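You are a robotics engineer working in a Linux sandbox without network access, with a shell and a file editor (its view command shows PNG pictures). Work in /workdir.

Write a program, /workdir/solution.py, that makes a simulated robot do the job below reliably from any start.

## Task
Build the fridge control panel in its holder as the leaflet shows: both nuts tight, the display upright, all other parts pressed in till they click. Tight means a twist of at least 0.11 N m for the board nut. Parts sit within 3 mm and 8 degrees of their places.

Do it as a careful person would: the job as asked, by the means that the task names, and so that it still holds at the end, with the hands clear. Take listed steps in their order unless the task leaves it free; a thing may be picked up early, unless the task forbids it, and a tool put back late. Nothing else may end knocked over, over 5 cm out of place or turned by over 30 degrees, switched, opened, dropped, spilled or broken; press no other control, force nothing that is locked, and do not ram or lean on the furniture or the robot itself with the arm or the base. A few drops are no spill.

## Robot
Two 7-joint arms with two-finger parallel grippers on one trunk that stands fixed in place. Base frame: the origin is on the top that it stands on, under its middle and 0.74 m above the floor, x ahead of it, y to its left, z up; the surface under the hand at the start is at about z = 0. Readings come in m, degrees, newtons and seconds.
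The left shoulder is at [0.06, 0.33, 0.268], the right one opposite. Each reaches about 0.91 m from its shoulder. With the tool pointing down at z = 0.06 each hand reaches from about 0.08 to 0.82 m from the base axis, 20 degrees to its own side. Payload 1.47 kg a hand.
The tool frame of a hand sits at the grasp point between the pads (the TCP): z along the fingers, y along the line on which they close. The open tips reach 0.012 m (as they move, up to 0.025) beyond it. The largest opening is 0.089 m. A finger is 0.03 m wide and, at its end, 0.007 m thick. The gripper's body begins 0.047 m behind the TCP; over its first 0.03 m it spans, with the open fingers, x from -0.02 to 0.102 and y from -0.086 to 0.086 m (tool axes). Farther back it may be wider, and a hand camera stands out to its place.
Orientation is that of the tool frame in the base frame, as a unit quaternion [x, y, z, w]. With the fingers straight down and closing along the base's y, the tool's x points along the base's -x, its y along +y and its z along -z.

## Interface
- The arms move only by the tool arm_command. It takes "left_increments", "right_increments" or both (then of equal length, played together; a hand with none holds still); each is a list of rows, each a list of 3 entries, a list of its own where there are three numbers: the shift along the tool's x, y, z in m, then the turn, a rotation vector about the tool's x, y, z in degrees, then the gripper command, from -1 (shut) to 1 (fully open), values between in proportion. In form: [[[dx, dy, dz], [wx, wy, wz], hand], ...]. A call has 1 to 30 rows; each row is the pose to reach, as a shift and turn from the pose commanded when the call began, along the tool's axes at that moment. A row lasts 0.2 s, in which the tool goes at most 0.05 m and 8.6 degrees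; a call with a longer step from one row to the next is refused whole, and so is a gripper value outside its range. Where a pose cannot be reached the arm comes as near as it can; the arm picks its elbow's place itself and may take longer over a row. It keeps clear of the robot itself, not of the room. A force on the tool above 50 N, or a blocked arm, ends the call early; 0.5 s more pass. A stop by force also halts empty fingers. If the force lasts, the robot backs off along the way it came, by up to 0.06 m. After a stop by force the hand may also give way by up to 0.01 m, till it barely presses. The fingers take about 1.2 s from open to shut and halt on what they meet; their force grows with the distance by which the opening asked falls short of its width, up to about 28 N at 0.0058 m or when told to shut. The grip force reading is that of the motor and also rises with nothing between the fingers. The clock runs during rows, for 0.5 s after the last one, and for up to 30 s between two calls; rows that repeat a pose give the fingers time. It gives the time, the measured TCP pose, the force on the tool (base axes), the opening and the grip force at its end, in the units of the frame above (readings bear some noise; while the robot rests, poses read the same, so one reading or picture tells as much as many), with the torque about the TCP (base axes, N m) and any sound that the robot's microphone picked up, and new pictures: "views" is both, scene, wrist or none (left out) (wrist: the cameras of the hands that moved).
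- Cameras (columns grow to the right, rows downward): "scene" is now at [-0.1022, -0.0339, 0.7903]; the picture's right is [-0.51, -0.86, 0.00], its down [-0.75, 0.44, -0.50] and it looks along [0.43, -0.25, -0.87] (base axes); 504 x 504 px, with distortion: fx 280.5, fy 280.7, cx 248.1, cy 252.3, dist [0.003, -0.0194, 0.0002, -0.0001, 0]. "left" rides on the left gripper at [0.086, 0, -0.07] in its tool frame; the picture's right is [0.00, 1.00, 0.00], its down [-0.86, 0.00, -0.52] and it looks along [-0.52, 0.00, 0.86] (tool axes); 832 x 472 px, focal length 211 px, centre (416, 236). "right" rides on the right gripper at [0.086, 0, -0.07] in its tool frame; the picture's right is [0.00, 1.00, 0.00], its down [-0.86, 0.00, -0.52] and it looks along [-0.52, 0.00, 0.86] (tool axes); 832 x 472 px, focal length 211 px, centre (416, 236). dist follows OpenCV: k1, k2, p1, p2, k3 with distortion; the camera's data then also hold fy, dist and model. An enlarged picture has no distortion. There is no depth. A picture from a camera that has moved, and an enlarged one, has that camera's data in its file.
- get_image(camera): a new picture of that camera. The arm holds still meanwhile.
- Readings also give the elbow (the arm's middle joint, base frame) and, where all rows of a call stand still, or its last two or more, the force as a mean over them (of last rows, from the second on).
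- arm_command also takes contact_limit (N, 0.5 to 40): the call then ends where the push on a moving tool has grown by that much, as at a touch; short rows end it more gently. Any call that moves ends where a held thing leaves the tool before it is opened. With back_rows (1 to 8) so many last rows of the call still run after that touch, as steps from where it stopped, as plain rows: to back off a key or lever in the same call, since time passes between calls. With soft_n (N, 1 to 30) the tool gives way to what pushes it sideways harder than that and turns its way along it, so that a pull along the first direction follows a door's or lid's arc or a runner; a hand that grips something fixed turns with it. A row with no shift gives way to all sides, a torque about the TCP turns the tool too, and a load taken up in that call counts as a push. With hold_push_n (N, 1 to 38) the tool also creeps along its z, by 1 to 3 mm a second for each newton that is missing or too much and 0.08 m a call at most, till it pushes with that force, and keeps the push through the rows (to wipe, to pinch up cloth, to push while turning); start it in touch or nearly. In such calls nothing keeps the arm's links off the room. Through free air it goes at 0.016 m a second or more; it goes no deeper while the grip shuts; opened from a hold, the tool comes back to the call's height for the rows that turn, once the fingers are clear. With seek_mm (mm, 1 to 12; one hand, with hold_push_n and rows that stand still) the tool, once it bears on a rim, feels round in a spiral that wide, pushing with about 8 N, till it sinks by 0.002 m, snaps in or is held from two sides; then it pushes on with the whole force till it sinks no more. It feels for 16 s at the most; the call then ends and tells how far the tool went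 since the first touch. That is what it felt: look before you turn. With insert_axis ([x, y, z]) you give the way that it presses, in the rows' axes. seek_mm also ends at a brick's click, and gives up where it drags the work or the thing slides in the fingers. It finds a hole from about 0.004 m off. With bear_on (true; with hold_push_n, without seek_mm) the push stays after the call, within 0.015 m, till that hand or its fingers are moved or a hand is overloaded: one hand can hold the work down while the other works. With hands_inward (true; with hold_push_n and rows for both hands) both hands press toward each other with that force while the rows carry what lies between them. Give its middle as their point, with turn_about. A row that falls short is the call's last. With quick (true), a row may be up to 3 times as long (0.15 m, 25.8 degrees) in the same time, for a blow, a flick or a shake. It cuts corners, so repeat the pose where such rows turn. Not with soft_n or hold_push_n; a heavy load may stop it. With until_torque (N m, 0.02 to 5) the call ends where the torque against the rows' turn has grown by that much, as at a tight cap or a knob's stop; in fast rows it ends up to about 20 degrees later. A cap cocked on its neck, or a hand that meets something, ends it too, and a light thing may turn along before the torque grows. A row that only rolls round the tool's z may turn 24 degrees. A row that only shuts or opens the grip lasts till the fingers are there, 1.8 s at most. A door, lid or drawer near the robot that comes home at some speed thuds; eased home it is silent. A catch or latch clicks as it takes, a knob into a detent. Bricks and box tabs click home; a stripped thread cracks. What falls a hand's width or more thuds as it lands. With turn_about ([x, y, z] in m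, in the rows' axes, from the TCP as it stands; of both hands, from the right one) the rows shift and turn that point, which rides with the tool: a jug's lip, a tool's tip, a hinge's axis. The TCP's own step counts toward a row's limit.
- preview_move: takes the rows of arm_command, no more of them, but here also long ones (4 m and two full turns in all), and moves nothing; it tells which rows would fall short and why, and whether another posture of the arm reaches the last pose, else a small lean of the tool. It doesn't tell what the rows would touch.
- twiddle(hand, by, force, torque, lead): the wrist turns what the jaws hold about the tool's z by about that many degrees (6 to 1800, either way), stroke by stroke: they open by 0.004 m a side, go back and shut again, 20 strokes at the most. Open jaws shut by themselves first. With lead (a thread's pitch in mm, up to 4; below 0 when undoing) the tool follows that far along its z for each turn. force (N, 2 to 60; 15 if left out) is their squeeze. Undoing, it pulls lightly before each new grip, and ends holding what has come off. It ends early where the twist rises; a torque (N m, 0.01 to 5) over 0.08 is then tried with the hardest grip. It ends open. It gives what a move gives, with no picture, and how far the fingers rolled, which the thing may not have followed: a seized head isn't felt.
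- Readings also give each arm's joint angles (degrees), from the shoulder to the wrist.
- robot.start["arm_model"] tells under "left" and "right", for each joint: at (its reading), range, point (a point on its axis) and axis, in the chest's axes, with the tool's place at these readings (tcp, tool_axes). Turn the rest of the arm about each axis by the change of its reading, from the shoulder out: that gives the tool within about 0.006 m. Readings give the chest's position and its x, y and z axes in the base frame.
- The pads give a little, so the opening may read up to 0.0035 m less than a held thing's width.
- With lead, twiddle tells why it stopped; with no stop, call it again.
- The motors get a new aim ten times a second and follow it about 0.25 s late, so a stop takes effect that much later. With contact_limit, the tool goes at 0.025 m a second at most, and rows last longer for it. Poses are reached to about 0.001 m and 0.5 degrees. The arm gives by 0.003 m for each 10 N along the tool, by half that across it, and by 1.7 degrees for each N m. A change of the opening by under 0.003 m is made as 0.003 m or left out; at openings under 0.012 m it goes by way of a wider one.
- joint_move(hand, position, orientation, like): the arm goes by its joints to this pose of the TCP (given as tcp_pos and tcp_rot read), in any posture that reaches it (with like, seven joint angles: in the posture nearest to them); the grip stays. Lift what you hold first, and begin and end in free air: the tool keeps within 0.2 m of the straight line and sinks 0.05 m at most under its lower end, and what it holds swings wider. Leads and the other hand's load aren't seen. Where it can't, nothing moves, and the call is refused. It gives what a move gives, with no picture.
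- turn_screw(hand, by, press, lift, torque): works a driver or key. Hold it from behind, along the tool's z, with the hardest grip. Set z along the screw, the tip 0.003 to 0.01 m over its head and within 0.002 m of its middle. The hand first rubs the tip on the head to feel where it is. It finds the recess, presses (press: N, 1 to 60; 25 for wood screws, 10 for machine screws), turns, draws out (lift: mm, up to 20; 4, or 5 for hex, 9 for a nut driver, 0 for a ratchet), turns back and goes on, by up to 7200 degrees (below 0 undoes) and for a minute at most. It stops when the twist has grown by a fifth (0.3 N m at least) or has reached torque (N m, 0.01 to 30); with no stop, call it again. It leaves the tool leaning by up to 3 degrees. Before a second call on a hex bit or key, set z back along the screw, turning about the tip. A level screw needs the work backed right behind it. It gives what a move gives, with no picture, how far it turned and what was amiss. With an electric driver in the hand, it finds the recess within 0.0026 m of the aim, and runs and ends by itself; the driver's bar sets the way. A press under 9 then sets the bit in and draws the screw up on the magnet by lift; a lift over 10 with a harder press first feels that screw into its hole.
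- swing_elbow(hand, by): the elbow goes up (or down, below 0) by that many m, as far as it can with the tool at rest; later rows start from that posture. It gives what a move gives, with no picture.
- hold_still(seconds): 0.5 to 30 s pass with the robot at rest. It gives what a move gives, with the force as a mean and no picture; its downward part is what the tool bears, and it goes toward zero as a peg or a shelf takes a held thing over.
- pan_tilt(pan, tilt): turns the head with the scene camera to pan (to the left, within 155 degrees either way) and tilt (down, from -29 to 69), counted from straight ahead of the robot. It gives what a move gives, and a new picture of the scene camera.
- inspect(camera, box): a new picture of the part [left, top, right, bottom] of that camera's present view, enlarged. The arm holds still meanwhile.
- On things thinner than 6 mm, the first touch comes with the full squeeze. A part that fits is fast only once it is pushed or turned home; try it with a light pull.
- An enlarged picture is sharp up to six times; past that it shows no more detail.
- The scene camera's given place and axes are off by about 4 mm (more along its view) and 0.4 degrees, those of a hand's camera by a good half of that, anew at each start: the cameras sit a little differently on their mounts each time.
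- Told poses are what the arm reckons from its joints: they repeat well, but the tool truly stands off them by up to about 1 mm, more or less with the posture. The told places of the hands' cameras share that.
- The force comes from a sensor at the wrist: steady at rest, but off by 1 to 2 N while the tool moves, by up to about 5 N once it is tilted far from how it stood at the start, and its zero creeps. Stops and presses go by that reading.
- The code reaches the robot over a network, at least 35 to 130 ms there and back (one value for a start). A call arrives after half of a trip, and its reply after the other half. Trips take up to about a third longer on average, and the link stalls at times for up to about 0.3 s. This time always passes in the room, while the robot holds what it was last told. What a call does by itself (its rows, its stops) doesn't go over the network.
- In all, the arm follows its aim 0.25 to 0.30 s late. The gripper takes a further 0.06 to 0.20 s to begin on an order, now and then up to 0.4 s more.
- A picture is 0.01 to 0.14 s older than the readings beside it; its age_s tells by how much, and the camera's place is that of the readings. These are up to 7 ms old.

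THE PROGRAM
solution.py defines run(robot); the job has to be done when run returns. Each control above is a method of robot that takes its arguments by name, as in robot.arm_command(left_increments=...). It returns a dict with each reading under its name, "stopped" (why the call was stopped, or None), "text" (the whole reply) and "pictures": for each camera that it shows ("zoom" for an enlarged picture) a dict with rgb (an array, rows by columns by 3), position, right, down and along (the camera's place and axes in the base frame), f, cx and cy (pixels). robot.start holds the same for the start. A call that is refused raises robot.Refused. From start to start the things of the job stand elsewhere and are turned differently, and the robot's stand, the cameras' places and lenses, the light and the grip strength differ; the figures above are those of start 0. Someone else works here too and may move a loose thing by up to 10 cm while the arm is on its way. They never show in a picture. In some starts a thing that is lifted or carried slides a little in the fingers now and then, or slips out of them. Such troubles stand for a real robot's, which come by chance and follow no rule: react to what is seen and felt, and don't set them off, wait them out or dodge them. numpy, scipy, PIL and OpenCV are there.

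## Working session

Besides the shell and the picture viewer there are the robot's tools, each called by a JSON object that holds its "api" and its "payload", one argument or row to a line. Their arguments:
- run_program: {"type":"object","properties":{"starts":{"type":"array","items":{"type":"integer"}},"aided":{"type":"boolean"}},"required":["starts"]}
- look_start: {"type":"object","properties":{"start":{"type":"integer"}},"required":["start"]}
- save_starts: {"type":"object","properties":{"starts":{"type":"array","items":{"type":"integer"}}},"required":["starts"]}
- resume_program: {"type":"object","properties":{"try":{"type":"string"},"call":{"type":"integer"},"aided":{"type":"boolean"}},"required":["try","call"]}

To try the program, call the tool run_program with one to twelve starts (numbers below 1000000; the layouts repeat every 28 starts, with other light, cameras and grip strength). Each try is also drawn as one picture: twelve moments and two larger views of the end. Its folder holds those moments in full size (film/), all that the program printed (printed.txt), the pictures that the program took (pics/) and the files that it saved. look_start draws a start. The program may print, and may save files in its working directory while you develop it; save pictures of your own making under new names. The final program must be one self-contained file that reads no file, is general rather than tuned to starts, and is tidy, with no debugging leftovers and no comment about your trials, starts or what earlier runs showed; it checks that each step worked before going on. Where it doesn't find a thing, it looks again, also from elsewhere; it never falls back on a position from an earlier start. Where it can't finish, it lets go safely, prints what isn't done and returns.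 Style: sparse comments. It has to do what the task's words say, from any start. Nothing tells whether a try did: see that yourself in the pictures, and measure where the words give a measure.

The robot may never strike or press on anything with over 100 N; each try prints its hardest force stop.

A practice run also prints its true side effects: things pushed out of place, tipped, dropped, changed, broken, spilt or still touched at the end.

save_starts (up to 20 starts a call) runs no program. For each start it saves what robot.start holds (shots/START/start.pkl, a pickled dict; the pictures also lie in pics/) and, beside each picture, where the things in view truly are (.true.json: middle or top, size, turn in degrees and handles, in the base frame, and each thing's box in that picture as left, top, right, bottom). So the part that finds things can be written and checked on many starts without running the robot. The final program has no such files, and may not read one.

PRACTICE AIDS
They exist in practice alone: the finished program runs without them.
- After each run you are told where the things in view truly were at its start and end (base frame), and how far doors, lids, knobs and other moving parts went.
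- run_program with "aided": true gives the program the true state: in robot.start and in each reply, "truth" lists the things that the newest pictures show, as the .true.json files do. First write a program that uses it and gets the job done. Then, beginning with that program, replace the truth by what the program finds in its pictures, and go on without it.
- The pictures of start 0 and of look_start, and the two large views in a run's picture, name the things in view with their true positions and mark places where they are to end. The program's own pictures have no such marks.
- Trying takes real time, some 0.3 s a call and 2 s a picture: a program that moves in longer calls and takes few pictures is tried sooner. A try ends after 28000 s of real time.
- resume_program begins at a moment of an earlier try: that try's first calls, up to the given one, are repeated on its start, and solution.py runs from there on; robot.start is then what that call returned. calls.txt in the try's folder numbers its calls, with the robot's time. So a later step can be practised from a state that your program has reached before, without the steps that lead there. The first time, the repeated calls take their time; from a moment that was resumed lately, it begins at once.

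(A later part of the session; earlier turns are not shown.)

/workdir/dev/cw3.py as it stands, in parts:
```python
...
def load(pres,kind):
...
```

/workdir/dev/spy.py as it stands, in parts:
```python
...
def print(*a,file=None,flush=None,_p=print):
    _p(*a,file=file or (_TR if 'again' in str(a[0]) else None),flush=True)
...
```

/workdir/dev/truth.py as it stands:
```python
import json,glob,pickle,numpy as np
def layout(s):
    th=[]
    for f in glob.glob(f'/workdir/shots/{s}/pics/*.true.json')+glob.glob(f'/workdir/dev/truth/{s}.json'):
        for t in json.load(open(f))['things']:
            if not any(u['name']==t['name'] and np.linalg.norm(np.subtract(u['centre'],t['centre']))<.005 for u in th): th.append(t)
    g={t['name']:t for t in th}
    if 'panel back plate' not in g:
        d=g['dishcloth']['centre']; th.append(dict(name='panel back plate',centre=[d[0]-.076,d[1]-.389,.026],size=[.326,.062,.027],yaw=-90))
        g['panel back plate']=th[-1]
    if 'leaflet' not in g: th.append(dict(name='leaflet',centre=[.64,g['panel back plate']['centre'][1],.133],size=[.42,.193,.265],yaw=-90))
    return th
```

```bash
cd /workdir; head -c 9000 runs/033_start222/trace.txt | cut -c1-220
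```

```text
  31 t41 survey holder[ 314.8 -164.2    0. ] board[ 172.7 -304.     9.2] cover[ 476.7 -207.9    0. ] fuse rest[478.3   7.7   0. ] fuse[477.8   7.4  11.8] display[ 318.2 -425.6    0. ] relay[385.9  62.    0. ] nut[186.  -
  37 t57   fit measure_plate pin/plate s0.68 n461 d[-0.4  0.9 -0.4] r[ 0.   0.  -0.2] 
  44 t66   best sight board s0.86 m0.89 n658 d[ 0.6 -1.6 -0.8] tilt24.6  TRUE err[-0.1 -1.2  0.2] yaw0.5 tilt24 z[0.0, 0.041]
  46 t69 sink -0.1 of 18 F[ 0.2 -0.4  0.5]
  48 t72 take == board right g78,0,13 o12.0 lean42 q[ 80. -20.   0. 168. -25.  70.  19.]
  54 t80 RAISE measure_hold Trouble the board has slid in the fingers
Trying again: the board has slid in the fingers.
  54 t80 RAISE put_down NoWay there is no free way for the right arm
Trying again: there is no free way for the right arm.
  62 t96 sink 19.1 of 26 F[-0.2 -0.1  0.5]
  64 t99 put_down 
  70 t108   fit measure_plate pin/plate s0.72 n469 d[-0.   0.2 -0.2] r[ 0.   0.  -0.1] 
  77 t116   best sight board s0.77 m0.70 n671 d[-5.6  1.2 -2.1] tilt18.9  TRUE err[-0.5 -1.3 -0.4] yaw-0.0 tilt18 z[0.0, 0.038]
  79 t120 sink 0.0 of 18 F[ 0.1 -0.3  0.4]
  81 t123 take == board right g78,0,13 o12.0 lean39 q[ 76. -22.   4. 168. -21.  69.  11.]
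  81 t123 RAISE fit NoWay there is no free way for the right arm
Trying again: there is no free way for the right arm.
  85 t131 sink 16.0 of 26 F[ 0.1 -0.5  1. ]
  87 t134 put_down 
  95 t146   fit measure_plate pin/plate s0.74 n425 d[-1.3 -0.5 -0.2] r[0.  0.  0.1] 
 100 t152   best sight board s0.92 m0.96 n825 d[ 0.6 -1.   0.9] tilt19.2  TRUE err[ 1.  -2.3  0.4] yaw-0.1 tilt18 z[0.0, 0.038]
 102 t156 sink 0.3 of 18 F[ 0.2 -0.8  1.1]
 104 t159 take == board right g78,0,13 o12.0 lean48 q[  54.   -8.   26.  160.  -18.   73. -169.]
 104 t159 RAISE fit NoWay there is no free way for the right arm
Trying again: there is no free way for the right arm.
 109 t168 sink 16.1 of 26 F[ 0.2 -0.1  0.6]
 111 t171 put_down 
 117 t179   fit measure_plate pin/plate s0.72 n425 d[-0.   0.1 -0.4] r[ 0.  0. -0.] 
 122 t186   best sight board s0.92 m0.97 n814 d[ 1.1  0.7 -0. ] tilt19.2  TRUE err[ 1.  -1.6  0.4] yaw-0.2 tilt19 z[0.0, 0.038]
 124 t189 sink 0.2 of 18 F[-0.1 -0.7  1.7]
 126 t192 take == board right g78,0,13 o12.0 lean48 q[  56.   -8.   23.  160.  -19.   73. -169.]
 126 t192 RAISE fit NoWay there is no free way for the right arm
Trying again: there is no free way for the right arm.
 133 t203 sink 15.5 of 26 F[ 0.3 -0.4  0.6]
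 135 t206 put_down 
 144 t217   fit measure_plate pin/plate s0.73 n425 d[-0.1  0.1 -0.3] r[ 0.  0. -0.] 
 149 t223   best sight board s0.92 m0.97 n816 d[ 0.1 -0.6 -0.4] tilt19.1  TRUE err[ 0.2 -2.1  0. ] yaw0.5 tilt19 z[0.0, 0.038]
 154 t230 sink 0.9 of 18 F[-0.1 -0.8  2.4]
 156 t233 take == board right g78,0,13 o12.0 lean48 q[  53.   -8.   25.  160.  -18.   73. -170.]
 156 t233 RAISE fit NoWay there is no free way for the right arm
Trying again: there is no free way for the right arm.
 162 t242 sink 15.5 of 26 F[ 0.1 -0.3  1.8]
 164 t245 put_down 
 170 t254   fit measure_plate pin/plate s0.71 n425 d[ 0.1  0.1 -0.3] r[0. 0. 0.] 
 175 t260   best sight board s0.92 m0.97 n819 d[ 0.6 -0.2  0.3] tilt19.1  TRUE err[ 0.8 -2.2  0.3] yaw0.2 tilt19 z[0.0, 0.038]
 177 t264 sink 0.3 of 18 F[ 0.1 -0.4  1.3]
 179 t268 take == board right g78,0,13 o12.0 lean49 q[  52.   -8.   27.  159.  -18.   73. -170.]
 179 t268 RAISE fit NoWay there is no free way for the right arm
Trying again: there is no free way for the right arm.
 184 t276 sink 15.4 of 26 F[ 0.  -0.2  0.9]
 186 t279 put_down 
 193 t289   fit measure_plate pin/plate s0.71 n425 d[-0.1 -0.1 -0.2] r[ 0.  0. -0.] 
 198 t295   best sight board s0.93 m0.96 n819 d[0.1 0.  0.3] tilt19.5  TRUE err[ 0.8 -2.2  0.6] yaw-0.1 tilt19 z[0.0, 0.038]
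 200 t298 sink 0.8 of 18 F[ 0.4 -0.6  0.6]
 202 t302 STOP arm_command stopped in row 5 (right hand): the held thing left the tool; the commanded pose is now the measured one
 202 t302 RAISE take Trouble the board is not in the fingers
Trying again: the board is not in the fingers.
 204 t304 fell_home False
 213 t319 search board [ 161.7 -300.9   -1.3] TRUE err[-0.7  0.1 -1.3] yaw0.1 tilt0 z[0.0, 0.026]
 222 t332   fit measure_plate pin/plate s0.79 n378 d[ 2.4 -0.  -0.3] r[0. 0. 0.] 
 230 t343   best sight board s0.94 m0.98 n720 d[ 0.4 -0.4  1. ] tilt0.3  TRUE err[-0.  -0.3 -0.3] yaw0.1 tilt0 z[0.0, 0.026]
 232 t347 sink 0.5 of 18 F[-0.2  0.2  1.9]
 234 t350 take == board right g78,0,13 o12.0 lean0 q[ 89. -21. -34. 163. 161. -36. 166.]
 236 t352 REFUSED joint_move was refused: it found no way there; nothing moved
 243 t359 measure_hold board s0.83 hold[-79.    0.2  32.8] TRUE err[-0.2  0.2 -0.8] yaw0.1 tilt3 z[0.038, 0.081]
 247 t362 measure_hold board s0.84 hold[-79.1   0.3  32.7] TRUE err[ 0.5  1.  -0.7] yaw0.2 tilt1 z[0.042, 0.069]
 252 t370 sink 1.1 of 18 F[-0.5 -0.4  0.7]
 255 t374   refine board s0.93 n595 d[ 0.4  0.1 -0. ] tilt0.6  TRUE err[ 0.1  0.4 -0. ] yaw-0.2 tilt0 z[0.026, 0.052]
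 259 t379   best sight nut s0.96 m0.60 n106 d[ 1.9 -0.4  0. ] tilt0.0  TRUE err[ 0.9  0.  -0.5] yaw0.0 tilt0 z[0.0, 0.011]
 261 t384 sink -0.0 of 18 F[-0.1 -0.1  0.7]
 264 t388 take == nut right g0,0,13 o19.2 lean0 q[ 37. -13.  32. 154.  11.  38. 105.]
 267 t391 measure_hold nut s0.00 hold[-1.7  0.  27.8] TRUE err[ 0.8  0.3 -0.7] yaw0.0 tilt0 z[0.064, 0.075]
 267 t391   fit measure_base board s0.84 n67 d[0.4 0.3 0. ] r[ 0.   0.  -0.1]  TRUE err[0.2 0.  0. ] yaw-0.3 tilt0 z[0.026, 0.052]
 267 t391   fit aim pin/plate s0.72 n32 d[0.5 0.1 0. ] r[0. 0. 0.] 
 270 t394 measure_hold nut s0.00 hold[-1.7  0.  27.8] TRUE err[ 0.4  0.3 -1.1] yaw0.0 tilt0 z[0.042, 0.053]
 270 t394   fit measure_base board s0.81 n58 d[-0.1  0.1  0. ] r[0. 0. 0.]  TRUE err[0.3 0.1 0. ] yaw-0.2 tilt0 z[0.026, 0.052]
 276 t401 sink 5.9 of 15 F[-0.8 -0.1  0.7]
 338 t515 stroke 18 0.1 False sum 1008 Mz 0.03 ([0.031, 0.042], 0, -74.0)
 395 t625 stroke 6 0.1 False sum 2016 Mz 0.04 ([0.029, 0.04], 0, -2.0)
 406 t645 stroke 6 0.1 True sum 2160 Mz 0.01 ([0.029, 0.04], 0, -125.0)
 411 t655 stroke 2 0.18 True sum 2196 Mz 0.03 ([0.029, 0.04], 0, -131.0)
 416 t661 stroke 2 0.18 True sum 2232 Mz 0.03 ([0.029, 0.04], 0, -132.0)
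 426 t675 sink 4.6 of 17 F[0.2 0.2 1.2]
 426 t675 touch 0.6
 426 t675 screw None
 428 t677   refine nut s0.78 n90 d[-0.7  0.1  0. ] tilt0.0  TRUE err[0.  0.1 0. ] yaw0.0 tilt0 z[0.029, 0.04]
 438 t689   best sight nut s0.91 m0.60 n106 d[1.6 0.  0. ] tilt0.0  TRUE err[ 1.   0.1 -0.5] yaw0.0 tilt0 z[0.0, 0.011]
 441 t694 sink -0.2 of 18 F[-0.2  0.1  0.8]
 444 t698 take == nut right g0,0,13 o19.5 lean0 q[131. -26. -38. 162. 156. -41. -20.]
 446 t700 REFUSED joint_move was refused: it found no way there; nothing moved
 453 t707 measure_hold nut s0.00 hold[-0.1 -0.  28.3] TRUE err[-0.   0.6 -0.3] yaw0.0 tilt0 z[0.064, 0.075]
 453 t707   fit measure_base board s0.80 n97 d[-0.8 -1.2  0. ] r[0.  0.  0.2]  TRUE err[-0.9  0.8  0. ] yaw-0.0 tilt0 z[0.026, 0.052]
 453 t707   fit aim pin/plate s0.85 n32 d[-0.4 -1.1  0. ] r[0. 0. 0.] 
 458 t711 measure_hold nut s0.00 hold[-0.1 -0.  28.3] TRUE err[-0.3  0.2 -1. ] yaw0.0 tilt0 z[0.043, 0.054]
 458 t711   fit measure_base board s0.76 n75 d[0.1 0.5 0. ] r[0.  0.  0.1]  TRUE err[-0.4  0.8  0. ] yaw0.1 tilt0 z[0.026, 0.052]
 462 t717 sink 5.5 of 15 F[-0.2 -0.1  1.1]
 522 t825 stroke 18 0.1 False sum 1008 Mz 0.04 ([0.031, 0.042], 0, 177.0)
 579 t934 stroke 6 0.1 False sum 2016 Mz 0.03 ([0.029, 0.04], 0, -112.0)
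 590 t955 stroke 6 0.1 True sum 2160 Mz 0.02 ([0.029, 0.04], 0, 139.0)
 595 t963 stroke 2 0.18 True sum 2196 Mz 0.02 ([0.029, 0.04], 0, 133.0)
 601 t971 stroke 2 0.18 True sum 2232 Mz 0.03 ([0.029, 0.04], 0, 133.0)
 611 t986 sink 4.1 of 17 F[0.  0.  0.8]
 611 t986 touch 0.1
 611 t986 screw None
 613 t987   refine nut s0.87 n90 d[-0.3  0.1  0. ] tilt0.0  TRUE err[ 0.1 -0.1  0. ] yaw0.0 tilt0 z[0.029, 0.04]
 618 t995   best sight fuse s0.97 m0.60 n96 d[ 0.9 -0.8  0. ] tilt0.0  TRUE err[ 0.7 -0.4 -0.2] yaw-0.2 tilt9 z[0.012, 0.019]
 623 t1002 sink -0.3 of 18 F[0.3 0.  0.6]
 626 t1005 take == fuse right g0,0,13 o6.3 lean25 q[ 48.  33.  -1.  94. -20.  70. 138.]
 629 t1008 measure_hold fuse s0.00 hold[-12.1   0.   25.2] TRUE err[ 0.7 -0.6 -0.8] yaw0.3 tilt3 z[0.064, 0.07]
 629 t1008   fit measure_base board s0.89 n139 d[1.2 1.4 0. ] r[0.  0.  0.1]  TRUE err[ 0.9 -0.4  0. ] yaw0.2 tilt0 z[0.026, 0.052]
 631 t1010 measure_hold fuse s0.00 hold[-12.1   0.   25.2] TRUE err[ 0.4 -0.7 -1.1] yaw0.2 tilt3 z[0.047, 0.054]
 631 t1010   fit measure_base board s0.95 n115 d[-0.1 -0.2  0. ] r[0. 0. 0.]  TRUE err[ 0.7 -0.3  0. ] yaw0.2 tilt0 z[0.026, 0.052]
 637 t1018 sink 5.8 of 13 F[-0.4  0.3  0.6]
 642 t1025   fit measure_base board s0.84 n305 d[-1.1  0.7  0. ] r[ 0.   0.  -0.1]  TRUE err[0.5 0.8 0. ] yaw0.1 tilt0 z[0.026, 0.052]
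 642 t1025   refine fuse s0.99 n96 d[-0.1 
```

```bash
cd /workdir; python - <<'E'
import json,numpy as np,cv2
ims=[]
for n in (1,7,13,15,26,9):
    t=json.load(open(f'shots/{n}/pics/000_scene.true.json'))
    T=t if isinstance(t,list) else t.get('things',t)
    for x in T:
        if x['name'] in('circuit board',): print(n,{k:v for k,v in x.items() if k not in('box',)})
    im=cv2.imread(f'shots/{n}/pics/000_scene.png'); im=cv2.resize(im,(600,600)); cv2.putText(im,str(n),(10,30),0,1,(0,0,255),2); ims.append(im)
cv2.imwrite('/tmp/s.png',np.vstack([np.hstack(ims[:3]),np.hstack(ims[3:])]))
for n in range(28):
  for c in ('scene','right','left'):
    t=json.load(open(f'shots/{n}/pics/000_{c}.true.json'))
    T=t if isinstance(t,list) else t.get('things',t)
    b=[x for x in T if x['name']=='circuit board']
    if b: x=b[0]; print(n,x['centre'],x.get('yaw'),x.get('tilt'),x.get('foot_top_z')); break
E
```

```text
1 {'name': 'circuit board', 'centre': [0.106, -0.027, 0.013], 'size': [0.3, 0.042, 0.026], 'yaw': 87.0, 'tilt': 0, 'foot_top_z': [0.0, 0.026]}
7 {'name': 'circuit board', 'centre': [0.159, -0.28, 0.025], 'size': [0.3, 0.042, 0.026], 'yaw': 86.0, 'tilt': 3, 'foot_top_z': [0.004, 0.046]}
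13 {'name': 'circuit board', 'centre': [0.193, -0.225, 0.02], 'size': [0.3, 0.042, 0.026], 'yaw': 85.0, 'tilt': 21, 'foot_top_z': [0.0, 0.039]}
15 {'name': 'circuit board', 'centre': [0.191, -0.226, 0.021], 'size': [0.3, 0.042, 0.026], 'yaw': 91.0, 'tilt': 3, 'foot_top_z': [0.0, 0.041]}
26 {'name': 'circuit board', 'centre': [0.168, -0.304, 0.02], 'size': [0.3, 0.042, 0.026], 'yaw': 85.0, 'tilt': 24, 'foot_top_z': [0.0, 0.041]}
9 {'name': 'circuit board', 'centre': [0.173, -0.644, 0.013], 'size': [0.3, 0.042, 0.026], 'yaw': -15.0, 'tilt': 0, 'foot_top_z': [0.0, 0.026]}
0 [0.225, -0.229, 0.025] -88.0 0 [0.012, 0.038]
1 [0.106, -0.027, 0.013] 87.0 0 [0.0, 0.026]
2 [0.225, -0.253, 0.025] 92.0 0 [0.012, 0.038]
3 [0.22, -0.165, 0.025] -90.0 0 [0.012, 0.038]
4 [0.211, -0.189, 0.025] 91.0 0 [0.012, 0.038]
5 [0.207, -0.074, 0.021] -76.0 3 [0.0, 0.042]
6 [0.206, -0.202, 0.025] -93.0 0 [0.012, 0.038]
7 [0.159, -0.28, 0.025] 86.0 3 [0.004, 0.046]
8 [0.222, -0.26, 0.025] -90.0 0 [0.012, 0.038]
9 [0.173, -0.644, 0.013] -15.0 0 [0.0, 0.026]
10 [0.221, -0.183, 0.025] -91.0 0 [0.012, 0.038]
11 [0.216, -0.139, 0.025] 79.0 0 [0.012, 0.038]
12 [0.152, -0.141, 0.025] 87.0 0 [0.012, 0.038]
13 [0.193, -0.225, 0.02] 85.0 21 [0.0, 0.039]
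14 [0.191, -0.132, 0.025] -101.0 0 [0.011, 0.039]
15 [0.191, -0.226, 0.021] 91.0 3 [0.0, 0.041]
16 [0.225, -0.036, 0.019] -98.0 2 [0.0, 0.039]
17 [0.215, -0.117, 0.025] -93.0 0 [0.012, 0.038]
18 [0.222, -0.197, 0.025] -90.0 0 [0.012, 0.038]
19 [0.23, -0.393, 0.025] -89.0 0 [0.012, 0.038]
20 [0.146, -0.042, 0.025] -94.0 0 [0.012, 0.038]
21 [0.23, -0.215, 0.025] -91.0 0 [0.012, 0.038]
22 [0.2, -0.126, 0.025] -92.0 0 [0.012, 0.038]
23 [0.234, -0.181, 0.025] -90.0 0 [0.012, 0.038]
24 [0.12, -0.109, 0.015] 178.0 1 [0.0, 0.031]
25 [0.195, -0.309, 0.022] -106.0 4 [0.0, 0.045]
26 [0.168, -0.304, 0.02] 85.0 24 [0.0, 0.041]
27 [0.211, -0.052, 0.025] 92.0 3 [0.004, 0.045]
```

View /tmp/s.png

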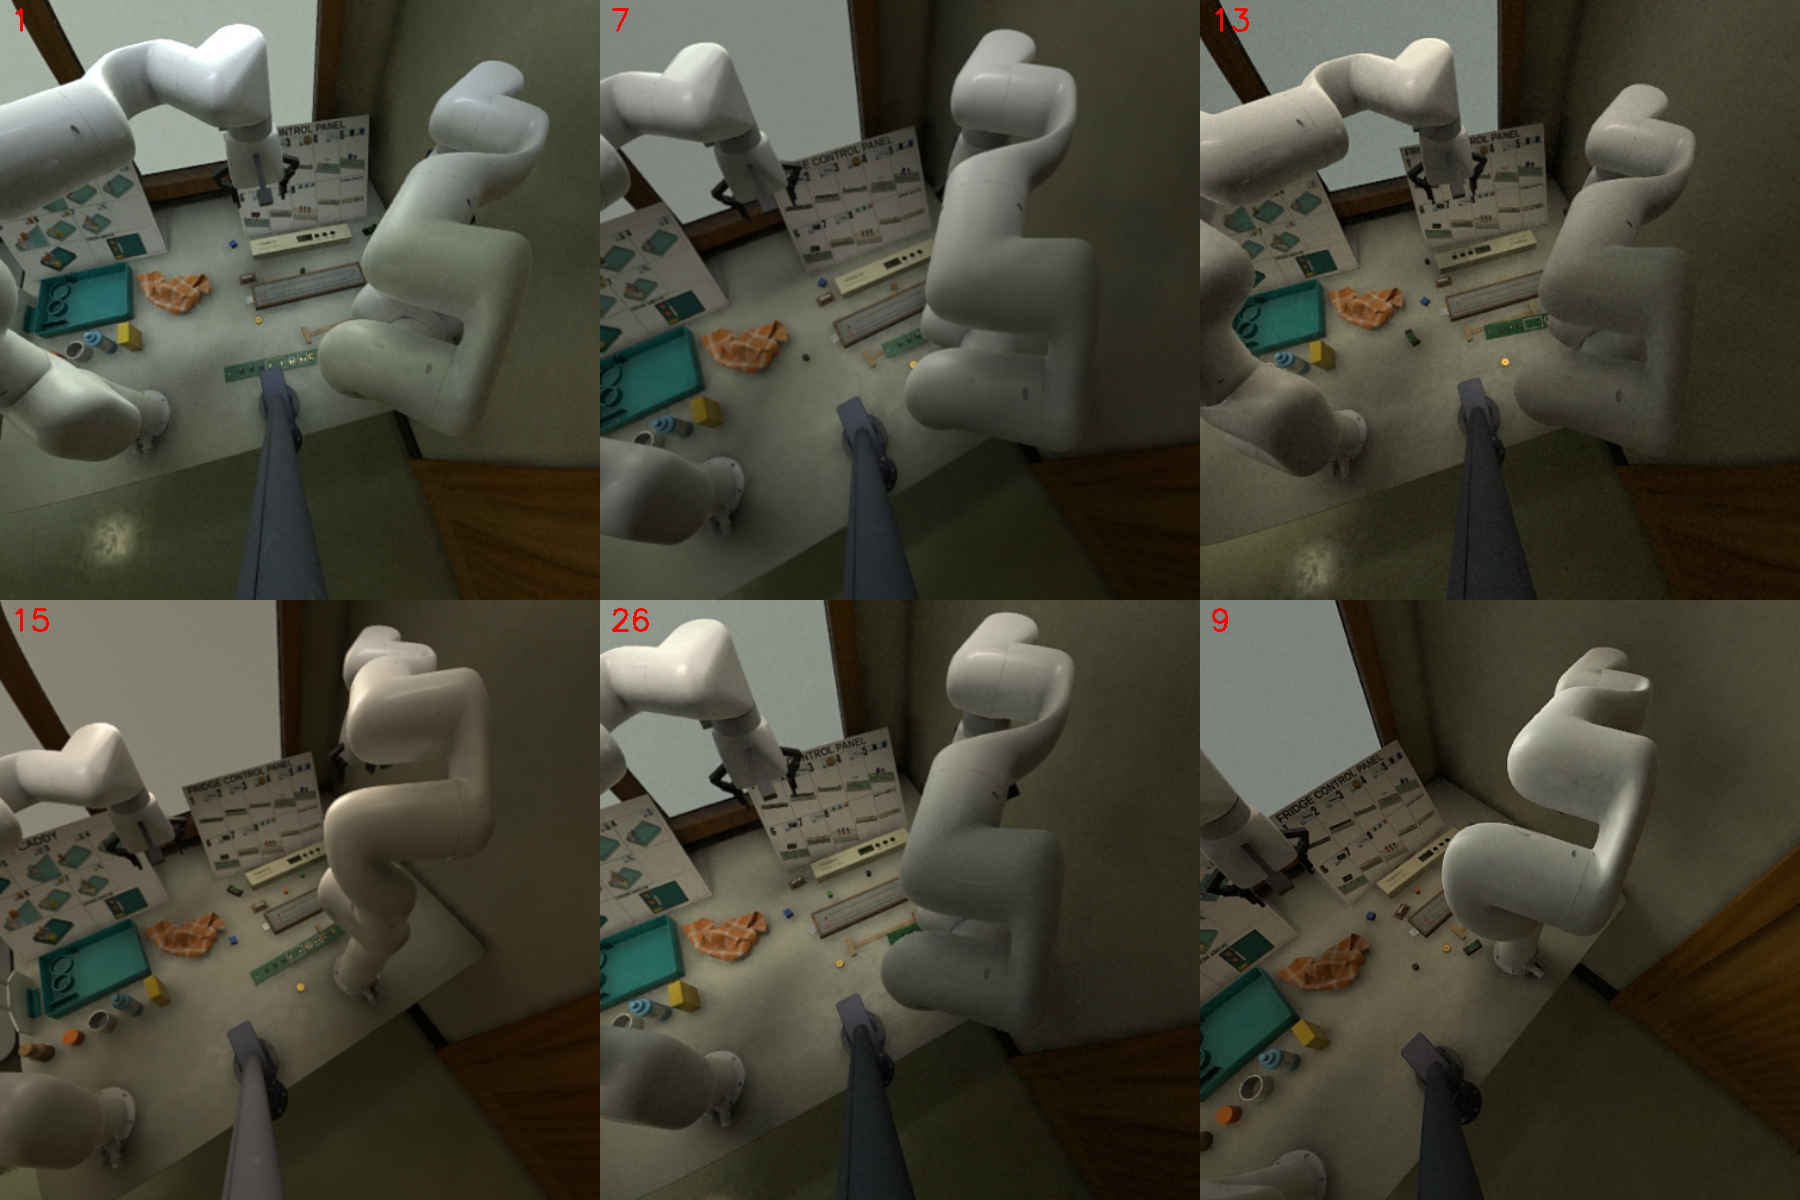

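```bash
cd /workdir; cat dev/p1.py dev/pall.sh dev/rp.py dev/ed.py; grep -v "^ *[0-9]* t[0-9]* *\(fit\|stroke\)" runs/033_start203/trace.txt | head -24 | cut -c1-200; echo; head -16 runs/031_start91/trace.txt | cut -c1-200; echo; head -9 runs/033_start225/trace.txt | cut -c1-200;  echo; head -9 runs/031_start110/trace.txt | cut -c1-200
```

```text
# offline planner test: which tier does each part need, per layout
from common import *
from truth import layout
import time
from d1 import NAMES
class R: pass
def world(s):
    r=R(); r.start=pickle.load(open(f'/workdir/shots/{s}/start.pkl','rb')); B=Builder(r); T=layout(s); used=[]
    for th in B.things:
        ts=[t for t in T if t['name']==NAMES.get(th.kind.name,th.kind.name) and not any(t is u for u in used)]
        if not ts: print(s,'no',th.kind.name); continue
        t=ts[0]; used.append(t); z=0 if th.kind not in (BOARD,FUSE) else (.012 if th.kind is FUSE else max(t['centre'][2]-.013,0))
        th.pose=Pose.flat(*t['centre'][:2],z,np.radians(t['yaw']))
    t=[t for t in T if t['name']=='leaflet'][0]; B.leaflet=Pose.flat(*t['centre'][:2],0,np.radians(t['yaw']))@Pose((0,-.095,0))
    B.wall=B.holder.pose.p[1]-.35; B.furnish()
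    B.clutter=Clutter.__new__(Clutter); B.clutter.low=np.zeros(2); B.clutter.gaps=np.ones((2,2))
    def put(arm,q,opening=None):
        p,Rm=(v[0] for v in arm.chain.tcp(q[None])); B.link.readings.update({arm.side+'_tcp_pos':p,arm.side+'_tcp_rot':Rotation.from_matrix(Rm).as_quat(),arm.side+'_joint angles':np.degrees(q)}); B.n+=1
    B.n=0
    for a in (B.left,B.right):
        a.swing=lambda q,a=a:put(a,q)
    return B
if __name__=='__main__':
  for s in map(int,sys.argv[1:]):
    B=world(s); B.use(B.right); out=[]; t0=time.time()
    for th,seat in B.seats.items():
        if not th.pose: th.pose=seat.pose; th.fitted=True; continue
        kind=th.kind; tag='NONE'
        for n,(arm,th.grip,stances,direct) in enumerate(B.options(th)):
            B.use(arm)
            ways=B.ways(th,stances,[seat.pose] if direct else None)
            if ways:
                w=ways[0]; B.link.readings[arm.side+'_opening']=th.opening; B.n=0
                try:
                    w=ways[B.travel(arm,B.space(arm,air=.005),[w.first for w in ways])]; n1=B.n; B.n=0
                    B.held,B.hold,B.origin=th,w.grasp.inv(),th.pose; B.link.readings[arm.side+'_opening']=th.width
                    B.bring([seat.pose] if direct else B.handy_stages(th),w.last); B.held=None
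                    tag=('' if arm is B.right else 'LEFT')+(f'S{stances[0][1:]}G{th.grip.along},{th.grip.heading},{th.grip.spare}'.replace(' ','') if n else '')+('' if direct else 'n')+('f' if abs(w.first[4])>1.6 else '')+('F' if abs(w.last[4])>1.6 else '')+f':{n1}+{B.n}'
                except Trouble as e: tag='ERR '+str(e); B.held=None
                break
        out.append(f'{kind.name[:4]}{tag}'); th.pose=seat.pose; th.fitted=True
    print(s,round(time.time()-t0),' '.join(out),flush=True)
cd /workdir; (python dev/p1.py 0 2 4 6 8 10 12 14 16 18 20 22 24 26 > /tmp/pa.txt 2>&1 &  python dev/p1.py 1 3 5 7 9 11 13 15 17 19 21 23 25 27 > /tmp/pb.txt 2>&1; wait); cat /tmp/pa.txt /tmp/pb.txt | sed -E 's/ [a-z]+:[0-9]+\+[0-9]+//g' | grep -v " no " | grep " "
# replay helper: B,L=replay('019_start2') runs prepare() on the logged replies; view(B,L,k) gives the view of call k
from common import *
class Fake:
    class Refused(Exception): pass
    def __init__(s,L): s.L=L; s.start=L[0][2]; s.k=0
    def __getattr__(s,n):
        def g(**kw):
            if n=='inspect':
                s.k+=1
                while s.L[s.k][0]!='inspect': s.k+=1
                last=[r for _,_,r in s.L[:s.k] if 'right_tcp_pos' in r][-1]
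                return {**last,**s.L[s.k][2]}
            j=s.k+1
            while s.L[j][0]!='inspect': j+=1
            return {**[r for _,_,r in s.L[:j] if 'right_tcp_pos' in r][-1],'stopped':None}
        return g
def replay(d):
    f=f'/tmp/rp_{d}.pkl'; L=loadlog('/workdir/runs/'+d)
    for c,p in L[0][2]['pictures'].items():
        if 'rgb' not in p: p['rgb']=np.asarray(Image.open(glob.glob(f'/workdir/runs/{d}/pics/*_{c}.png')[0]).convert('RGB')) if glob.glob(f'/workdir/runs/{d}/pics/*_{c}.png') else np.zeros((472,832,3),np.uint8)
    B=Builder(Fake(L)); B.go=lambda *a:None
    B.prepare()
    return B,L
def view(B,L,k):
    while L[k][0]!='inspect': k-=1
    B.link.readings.update([r for _,_,r in L[:k] if 'right_tcp_pos' in r][-1])
    return getattr(B,L[k][1]['camera']).view(L[k][2]['pictures']['zoom'])
def truth(L,k,name):
    return [t for t in [r for _,_,r in L[:k+1] if r.get('truth')][-1]['truth'] if t['name']==name]
def sub(f,a,b,n=1):
    f='/workdir/'+f; s=open(f).read(); assert s.count(a)>=1,(f,a); open(f,'w').write(s.replace(a,b) if n==0 else s.replace(a,b,n))
def between(f,a,b,new):
    f='/workdir/'+f; s=open(f).read(); i=s.index(a); j=s.index(b,i+1) if b else len(s); open(f,'w').write(s[:i]+new+s[j:])
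  31 t41 survey holder[ 264.7 -214.1    0. ] board[ 158.3 -280.1   13.1] cover[ 390.2 -259.2    0. ] fuse rest[387.4 -53.5   0. ] fuse[386.7 -53.7  11.8] display[ 207.5 -477.2    0. ] relay[438.5 -66.
  48 t70   best sight board s0.90 m1.00 n732 d[ 0.4 -1.3 -0.1] tilt3.2  TRUE err[-0.3 -0.7  1. ] yaw0.2 tilt3 z[0.004, 0.046]
  51 t74 sink -0.2 of 18 F[ 0.  -0.2  0. ]
  53 t78 take == board right g78,0,13 o12.0 lean28 q[ 38. -26.  29. 166.   1.  63. 154.]
  54 t79 RAISE fit Trouble the board is not in the fingers
Trying again: the board is not in the fingers.
  55 t81 fell_home False
  95 t349 RAISE search GiveUp the board is nowhere to be seen

  35 t62 survey holder[ 263.3 -216.2    0. ] board[ 157.3 -281.8   14. ] cover[ 388.6 -260.2    0. ] fuse rest[385.2 -54.7   0. ] fuse[384.2 -55.   11.8] display[ 206.7 -479.2    0. ] relay[436.3 -67.
  44 t75   fit measure_plate pin/plate s0.75 n473 d[-3.1  1.3  0.4] r[ 0.   0.  -0.3] 
  50 t83   best sight board s0.88 m0.99 n745 d[ 2.5  0.1 -0.8] tilt3.4  TRUE err[ 0.7 -0.9  1.2] yaw0.5 tilt3 z[0.004, 0.046]
  52 t87 sink 0.3 of 18 F[ 0.3 -0.6  0.3]
  54 t90 take == board right g78,0,13 o12.2 lean28 q[ 36. -26.  31. 166.   2.  63. 154.]
  55 t92 RAISE fit Trouble the board is not in the fingers
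Trying again: the board is not in the fingers.
  56 t94 fell_home False
  76 t145 search board [ 332.8 -196.5   32.2] TRUE err[-2.4 -0.3  1.1] yaw0.6 tilt5 z[0.026, 0.062]
  82 t166   fit measure_plate pin/plate s0.74 n417 d[ 1.8  1.6 -0.1] r[ 0.  0. -0.] 
  86 t174   best sight board s0.90 m0.97 n744 d[ 1.2  1.7 -0. ] tilt5.4  TRUE err[-1.2  1.2  1.1] yaw0.6 tilt5 z[0.026, 0.062]
  90 t179 sink 0.6 of 18 F[ 0.  -0.5  0.6]
  93 t183 take == board right g-62,0,13 o25.8 lean2 q[  2. -26.  16. 168.  14.  38. -70.]
  96 t188 measure_hold board s0.84 hold[61.7  0.1 26.6] TRUE err[0.1 0.8 1. ] yaw0.3 tilt1 z[0.049, 0.079]
 100 t191 measure_hold board s0.88 hold[61.6 -0.  26.8] TRUE err[0.4 0.2 0.4] yaw0.3 tilt1 z[0.039, 0.068]
 103 t199 sink 1.2 of 18 F[ 0.  -0.3  0.5]

  32 t44 survey holder[ 315.2 -163.     0. ] board[108.  -30.2   8.3] cover[ 471.6 -180.1    0. ] fuse rest[387.8  12.1   0. ] fuse[387.1  11.7  11.8] display[ 471.3 -418.     0. ] relay[524.8  34.2  
  38 t63   fit measure_plate pin/plate s0.79 n495 d[1.5 0.5 0.4] r[0. 0. 0.] 
  43 t69   best sight board s0.62 m0.46 n767 d[-2.   2.4 -5.1] tilt4.5  TRUE err[-1.  -0.5  3.1] yaw0.1 tilt0 z[0.0, 0.026]
  45 t73 sink -0.0 of 18 F[ 0.3  0.6 -1.4]
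  47 t77 take == board right g78,0,13 o12.1 lean26 q[  26.   33.   63.  119.  -28.   76. -161.]
  53 t83 measure_hold board s0.90 hold[54.9 -0.1 63.8] TRUE err[0.5 0.8 0.8] yaw0.2 tilt1 z[0.044, 0.077]
  56 t86 measure_hold board s0.90 hold[54.9 -0.1 63.8] TRUE err[0.8 0.7 0.6] yaw0.3 tilt0 z[0.042, 0.068]
  61 t94 sink 2.4 of 18 F[-0.4  0.4  1.6]
  64 t97   refine board s0.89 n740 d[-0.4  0.5  1. ] tilt0.2  TRUE err[0.3 1.  1. ] yaw0.2 tilt0 z[0.026, 0.052]

  31 t40 survey holder[ 312.1 -164.1    0. ] board[ 169.8 -304.3    9.4] cover[ 474.  -208.3    0. ] fuse rest[475.9   7.3   0. ] fuse[475.6   7.3  11.8] display[ 315.2 -426.1    0. ] relay[384.1  61.
  37 t59   fit measure_plate pin/plate s0.65 n469 d[ 0.9  3.3 -0.1] r[ 0.  0. -0.] 
  44 t67   best sight board s0.83 m0.91 n694 d[ 4.  -1.5 -0.9] tilt23.9  TRUE err[ 0.5 -1.4  0.5] yaw0.6 tilt24 z[0.0, 0.041]
  46 t70 sink -0.2 of 18 F[0.1 0.  0.2]
  48 t74 take == board right g78,0,13 o12.0 lean41 q[ 76. -20.   4. 168. -23.  69.  17.]
  54 t82 measure_hold board s0.64 hold[-46.1  -0.2  73.8] TRUE err[ 0.2 -0.1 -0.6] yaw-0.1 tilt1 z[0.049, 0.078]
  57 t84 measure_hold board s0.59 hold[-45.9  -0.1  73.9] TRUE err[-0.1  0.1 -0.6] yaw0.2 tilt0 z[0.042, 0.07]
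  61 t91 sink 1.4 of 18 F[ 0.1 -0.2  0.1]
  64 t94   refine board s0.86 n744 d[ 0.3  1.6 -0.7] tilt0.5  TRUE err[ 0.7  1.7 -0.7] yaw-0.2 tilt0 z[0.026, 0.052]
```

```bash
cd /workdir; cat src/20_kinematics.py; sed -n 1,99p src/15_find.py;  sed -n 124,170p src/15_find.py
```

```text
# ---------------------------------------------------------------- the arms' reach and their clearance

ARM_BALLS = np.array([  # link, centre from the shoulder with all joints at zero, radius
    (0, 0, 0, -.262, .063), (0, 0, 0, -.23, .06), (0, 0, 0, -.185, .056), (0, 0, 0, -.13, .052), (1, 0, 0, -.07, .052), (1, 0, 0, 0, .058),
    (1, 0, .04, 0, .055), (2, 0, .09, 0, .052), (2, 0, .1, .06, .042), (2, 0, .09, .12, .048), (2, 0, .04, .125, .052),
    (2, 0, 0, .135, .055), (2, 0, 0, .185, .048), (3, 0, 0, .235, .048), (3, 0, 0, .293, .05),
    (3, .0525, 0, .293, .053), (3, .0525, -.04, .293, .05), (4, .0525, -.068, .293, .052), (4, .02, -.072, .345, .046),
    (4, -.025, -.068, .4, .052), (4, -.025, -.035, .405, .05), (4, -.025, 0, .405, .053), (4, -.025, 0, .46, .043),
    (5, -.025, 0, .51, .043), (5, -.025, -.02, .555, .043), (5, -.025, -.05, .595, .037), (5, -.025, -.05, .6355, .045),
    (6, -.025, 0, .6355, .045), (6, -.065, 0, .6355, .046), (6, -.101, 0, .635, .046), (6, -.101, 0, .67, .043)])
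HAND_BALLS = np.array([  # in the tool frame
    (0, 0, -.17, .052), (0, 0, -.13, .042), (0, .018, -.095, .036), (0, -.018, -.095, .036), (0, .027, -.065, .024),
    (0, -.027, -.065, .024), (0, 0, -.065, .024), (-.043, 0, -.099, .027), (.091, 0, -.082, .021), (.06, 0, -.102, .012)])
BODY = len(HAND_BALLS) + 6
FEET = np.array([(.07, .33, .062, .066), (.07, -.33, .062, .066)])  # the room that the robot keeps round the arms' feet


def tip_depth(opening):
    """How far the finger tips reach beyond the TCP."""
    return np.sqrt(0.055 ** 2 - ((opening - 0.018) / 2) ** 2) - 0.0299


def hand_balls(opening):
    """The hand's body, which makes up the first BODY balls, and its fingers."""
    knuckle = [(0, .011, -.046, .013), (0, .022, -.057, .013), (0, .03, -.068, .013)]
    finger = [(x, .0035, -z, .0035) for x in (-.0115, -.0033, .005, .0132) for z in (.0035, .009)]
    finger += [(x, .0055, -z, .0055) for x in (-.0095, .001, .0112) for z in (.016, .024, .032)]
    parts = [np.array(part) + [0, opening / 2, tip_depth(opening), 0] for part in (knuckle, finger)]
    return np.vstack([HAND_BALLS] + [part * [1, side, 1, 1] for part in parts for side in (1, -1)])


def retreat(position, rotation):
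    """The way back from tool poses for each unit of height: straight up, but along the fingers by the foot of an arm."""
    near = np.linalg.norm(position[..., None, :2] - FEET[:, :2], axis=-1).min(-1, keepdims=True) < 0.13
    return EZ - near * rotation[..., 2] * [1, 1, 0]


def tool_down(yaw, lean=(0, 0)):
    """Fingers down and closing along the heading yaw + 90 degrees; the camera lies toward yaw.

    lean: by how much the wrist leans toward the base's x and y, in radians.
    """
    return turn([-lean[1], lean[0], 0]) @ turn(EZ * yaw) @ np.diag([1.0, -1, -1])


class Chain:
    """Kinematics of one arm, for many postures at once."""

    def __init__(self, start, side):
        model = start['arm_model'][side]
        chest = Pose(start['chest position'], np.array(start['chest axes']).T)
        self.points, self.axes = chest(model['point']), unit(np.array(model['axis']) @ chest.R.T)
        self.tool = chest @ Pose(model['tcp'], Rotation.from_matrix(np.array(model['tool_axes']).T).as_matrix())
        self.limits = np.radians(model['range']).T + [[0.04], [-0.04]]
        self.limits[1, 3] += 0.03
        self.zero = np.radians(model['at'])
        R, p = (v[0] for v in self.links(np.zeros((1, 7))))
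        self.shoulder = self.points[1]
        self.link = ARM_BALLS[:, 0].astype(int)
        self.centres = np.einsum('nji,nj->ni', R[self.link], self.shoulder + ARM_BALLS[:, 1:4] - p[self.link])

    def links(self, q):
        turns = turn(((q - self.zero)[..., None] * self.axes).reshape(-1, 3)).reshape(len(q), 7, 3, 3)
        R, p = np.empty((len(q), 8, 3, 3)), np.zeros((len(q), 8, 3))
        R[:, 0] = np.eye(3)
        for j, point in enumerate(self.points):
            R[:, j + 1] = R[:, j] @ turns[:, j]
            p[:, j + 1] = p[:, j] + R[:, j] @ point - R[:, j + 1] @ point
        return R, p

    def tcp(self, q):
        R, p = self.links(q)
        return R[:, 7] @ self.tool.p + p[:, 7], R[:, 7] @ self.tool.R

    def balls(self, q):
        R, p = self.links(q)
        centres = np.einsum('knij,nj->kni', R[:, self.link], self.centres) + p[:, self.link]
        return np.concatenate([centres, np.broadcast_to(ARM_BALLS[:, 4:], (len(q), len(self.link), 1))], 2)

    def reach(self, q, position, rotation, rounds=4):
        """Postures near q for the tool poses, what they miss by, and the way in which the elbow is free."""
        for count in range(rounds + 1):
            R, p = self.links(q)
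            tcp = R[:, 7] @ self.tool.p + p[:, 7]
            miss = np.c_[position - tcp, 0.3 * turn_vector(rotation @ (R[:, 7] @ self.tool.R).transpose(0, 2, 1))]
            axes = np.einsum('knij,nj->kni', R[:, :7], self.axes)
            points = np.einsum('knij,nj->kni', R[:, :7], self.points) + p[:, :7]
            rates = np.concatenate([np.cross(axes, tcp[:, None] - points), 0.3 * axes], 2)
            if count == rounds:
                return q, np.linalg.norm(miss, axis=1), np.linalg.svd(rates)[0][:, :, 6]
            step = (rates @ np.linalg.solve(rates.transpose(0, 2, 1) @ rates + 2e-5 * np.eye(6), miss[..., None]))[..., 0]
            q = np.clip(q + step * 0.5 / np.maximum(np.abs(step).max(1, keepdims=True), 0.5), *self.limits)


# ---------------------------------------------------------------- finding things on the bench

def ground(xs, ys, z):
    return np.stack([*np.meshgrid(xs, ys, indexing='ij'), np.full((len(xs), len(ys)), z)], -1)


def bench_tint(view, wall):
    points = ground(np.arange(0.1, 0.5, 0.005), np.arange(wall + 0.03, wall + 0.65, 0.005), 0)
    return grey_tint(view.sample(view.project(points))[view.shows(points)])


def find_wall(view):
    """The y of the foot of the wall on the right: a long straight step from light to dark."""
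    ys = np.arange(-0.3, -0.95, -0.002)
    points = ground(np.arange(0, 0.56, 0.01), ys, 0)
    light, seen = np.log(view.sample(view.project(points)).mean(2) + 8), view.shows(points)
    seen = seen[:, :-5] & seen[:, 5:]
    votes = (np.clip((light[:, :-5] - light[:, 5:]) / 0.2, 0, 1) * seen).sum(0)
    long = np.flatnonzero(votes > np.maximum(0.8 * seen.sum(0), 24))
    return ys[long[0]] - 0.012 if len(long) else None


def find_leaflet(views, holder):
    """The foot of the leaflet, which stands behind the holder."""
    search = [(0.021, 0.003), (0.045, 0.003), (0.14, 0.02)]
    fits = [fit_pose(views, LEAFLET, Pose.flat(holder.p[0] + x, holder.p[1] + y, 0, -np.pi / 2), spread=(0.05, 0.1, 0.2),
                     search=search, reach=(3 * MM, 2 * MM))
            for x in (0.18, 0.22, 0.26) for y in (-0.085, 0, 0.085)]
    pose, fit = max(fits, key=lambda found: found[1].score)
    return pose if fit.score > 0.3 else None


def plan(views, xs, ys, z, measure, frame=Pose()):
    """A measure of the colours on a level plane of a frame, as a mean over the views that see each spot."""
    points = frame(ground(xs, ys, z))
    total, weights = np.zeros((2, len(xs), len(ys)), np.float32)
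    for view in views:
        weight = cv2.resize(view.shows(points[::3, ::3]).astype(np.float32), (len(ys), len(xs)))
        weight /= ((points - view.camera.p) ** 2).sum(-1) ** 2
        total += weight * measure(view.sample(view.project(points)), xs[1] - xs[0])
        weights += weight
    return total / (weights + 1e-6)


def stencil(kind, yaw, cell):
    """Positive on a thing's footprint, negative round it."""
    half = np.array(kind.size[:2]) / 2
    span = int((np.hypot(*half) + 14) * MM / cell)
    local = ground(*[np.arange(-span, span + 1) * cell / MM] * 2, 0) @ turn(EZ * yaw)
    beyond = (np.abs(local[..., :2]) - half).max(-1) if kind.turns else np.linalg.norm(local, axis=-1) - half[0]
    core = (beyond < 0) & (beyond > -(kind.rim or 99))
    ring = ((beyond > 5) & (beyond < 12)) | ((kind.rim > 0) & (beyond < -kind.rim - 6))
    return (core / core.sum() - ring / ring.sum()).astype(np.float32)


def candidates(views, kind, low, high, level):
    """Poses at which the views show a patch of the thing's colour and size, with their strength."""
    cell = (3 if kind.long else 2) * MM
    xs, ys = np.arange(low[0], high[0], cell), np.arange(low[1], high[1], cell)
    fused = plan(views, xs, ys, level + 0.012 * kind.propped + kind.height * (0.8 if kind.long else 0.5), kind.likeness)
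    yaws = np.radians(np.arange(0, 180 / max(kind.turns / 2, 1), 2 if kind.long else 15) if kind.turns else [0])
    scores = np.array([cv2.filter2D(fused, -1, stencil(kind, yaw, cell), borderType=cv2.BORDER_CONSTANT) for yaw in yaws])
    best = scores.max(0)
    for _ in range(5):
        i, j = np.unravel_index(best.argmax(), best.shape)
        if best[i, j] < 0.12:
            return
        yield Pose.flat(xs[i], ys[j], level, yaws[scores[:, i, j].argmax()]), best[i, j]
        best[np.hypot(*np.meshgrid(xs - xs[i], ys - ys[j], indexing='ij')) < 0.3 * sum(kind.size[:2]) * MM + 0.008] = 0


def propped(views, kind, pose):
    """Lifts and pitches a long thing till its colour matches in all views."""
    weights = stencil(kind, 0, 3 * MM)
    xs, used = (np.arange(len(weights)) - len(weights) // 2) * 3 * MM, weights.any(0)

    def posed(x):
        return pose @ Pose(x[:3] * 0.012, turn(EZ * x[3] * 0.07) @ turn(EY * x[4] * 0.07))

    def mismatch(x):
        return -(plan(views, xs, xs[used], kind.height, kind.likeness, posed(x)) * weights[:, used]).sum()

    simplex = np.vstack([np.zeros(5), np.eye(5)]) + [0, 0, 1, 0, 0]
    return posed(minimize(mismatch, simplex[0], method='Nelder-Mead', options={'initial_simplex': simplex, 'xatol': 0.03}).x)


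def refine(views, kind, pose, slack):
    """Fits a thing that lies within slack of a pose."""
    if not kind.long:
        search = [(slack, 0.7 * MM)] * 2 + [(min(40 * slack, 0.2) * bool(kind.turns), 0.04)]
        return fit_pose(views, kind.shape, pose, spread=(2 * slack, 2 * slack, 0.2 if kind.turns else 1e-6), search=search)
    free, spread = (FREE, (0.02, 0.02, 0.01, 0.15, 0.05, 0.05)) if kind.propped else (FLAT, (0.02, 0.02, 0.05))
    spans = {0: (2 * slack, MM), 1: (slack, MM), 5: (5 * slack, 0.006)}
    return fit_pose(views, kind.shape, pose, free, spread, [spans.get(axis, (0, 1)) for axis in free], Pose.flat(*pose.p, pose.yaw),
                    reach=np.array([2, 1.2, 0.7, 0.5]) * MM)


def find(views, forms, low, high, level=0.0):
    """The form and the pose of the best match for a thing in an area, and how good it is."""
    found, worth = None, 0.0
    for patch, strength in candidates(views, forms[0], low, high, level):
        if strength * 0.9 > worth:
            if forms[0].propped:
                patch = propped(views, forms[0], patch)
            kind, pose, fit = best_fit(views, [(form, pose) for form in forms for pose in lies(form, patch)], 5 * MM)
            if fit.score > 0.4 and strength * fit.score > worth:
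                found, worth = (kind, pose), strength * fit.score
    return found, worth


def find_near(views, forms, near, radius, bears):
    """The form and the pose of a small thing that two close views show near a pose, at whatever height."""
    patches = [(patch, strength) for level in np.arange(0, 0.06, 0.006)
               for patch, strength in candidates(views, forms[0], near.p - radius, near.p + radius, level) if bears(patch.p)]
    found, worth = None, 0.2
    for patch, strength in [(near, 0.3)] + sorted(patches, key=lambda each: -each[1])[:24]:
        if strength * 0.9 > worth:
            kind, pose, _ = best_fit(views, [(form, pose) for form in forms for pose in lies(form, patch)], 5 * MM)
            pose, fit = fit_pose(views, kind.shape, pose, LEVEL, (0.003, 0.003, 0.003, 0.05 if kind.turns else 1e-6))
            if fit.score > 0.55 and strength * fit.score > worth:
                found, worth = (kind, pose.shifted(-EZ * pose.p[2] * (pose.p[2] < 2.5 * MM))), strength * fit.score
    return found


class Clutter:
    """How far each spot of the bench is from anything that does not look like bare bench."""
    CELL = 3 * MM

    def __init__(self, views, low, high):
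        def odd(rgb, _cell):
            light = np.log(rgb.mean(2) + 10)
            return np.clip(np.maximum(hue_of(rgb)[1] / 0.04, np.abs(light - cv2.blur(light, (7, 7))) / 0.07) - 1, 0, 1)

        self.low = np.array(low)
        share = plan(views, np.arange(low[0], high[0], self.CELL), np.arange(low[1], high[1], self.CELL), 0.004, odd)
        taken = cv2.morphologyEx((share > 0.45).astype(np.uint8), cv2.MORPH_OPEN, np.ones((2, 2)))
        self.gaps = cv2.distanceTransform(1 - taken, cv2.DIST_L2, 5) * self.CELL

    def gap(self, points):
        cells = np.clip(np.rint((points[..., :2] - self.low) / self.CELL).astype(int), 0, np.subtract(self.gaps.shape, 1))
        return self.gaps[cells[..., 0], cells[..., 1]]

    def hides(self, _eye, points):
        return self.gap(points) == 0
```

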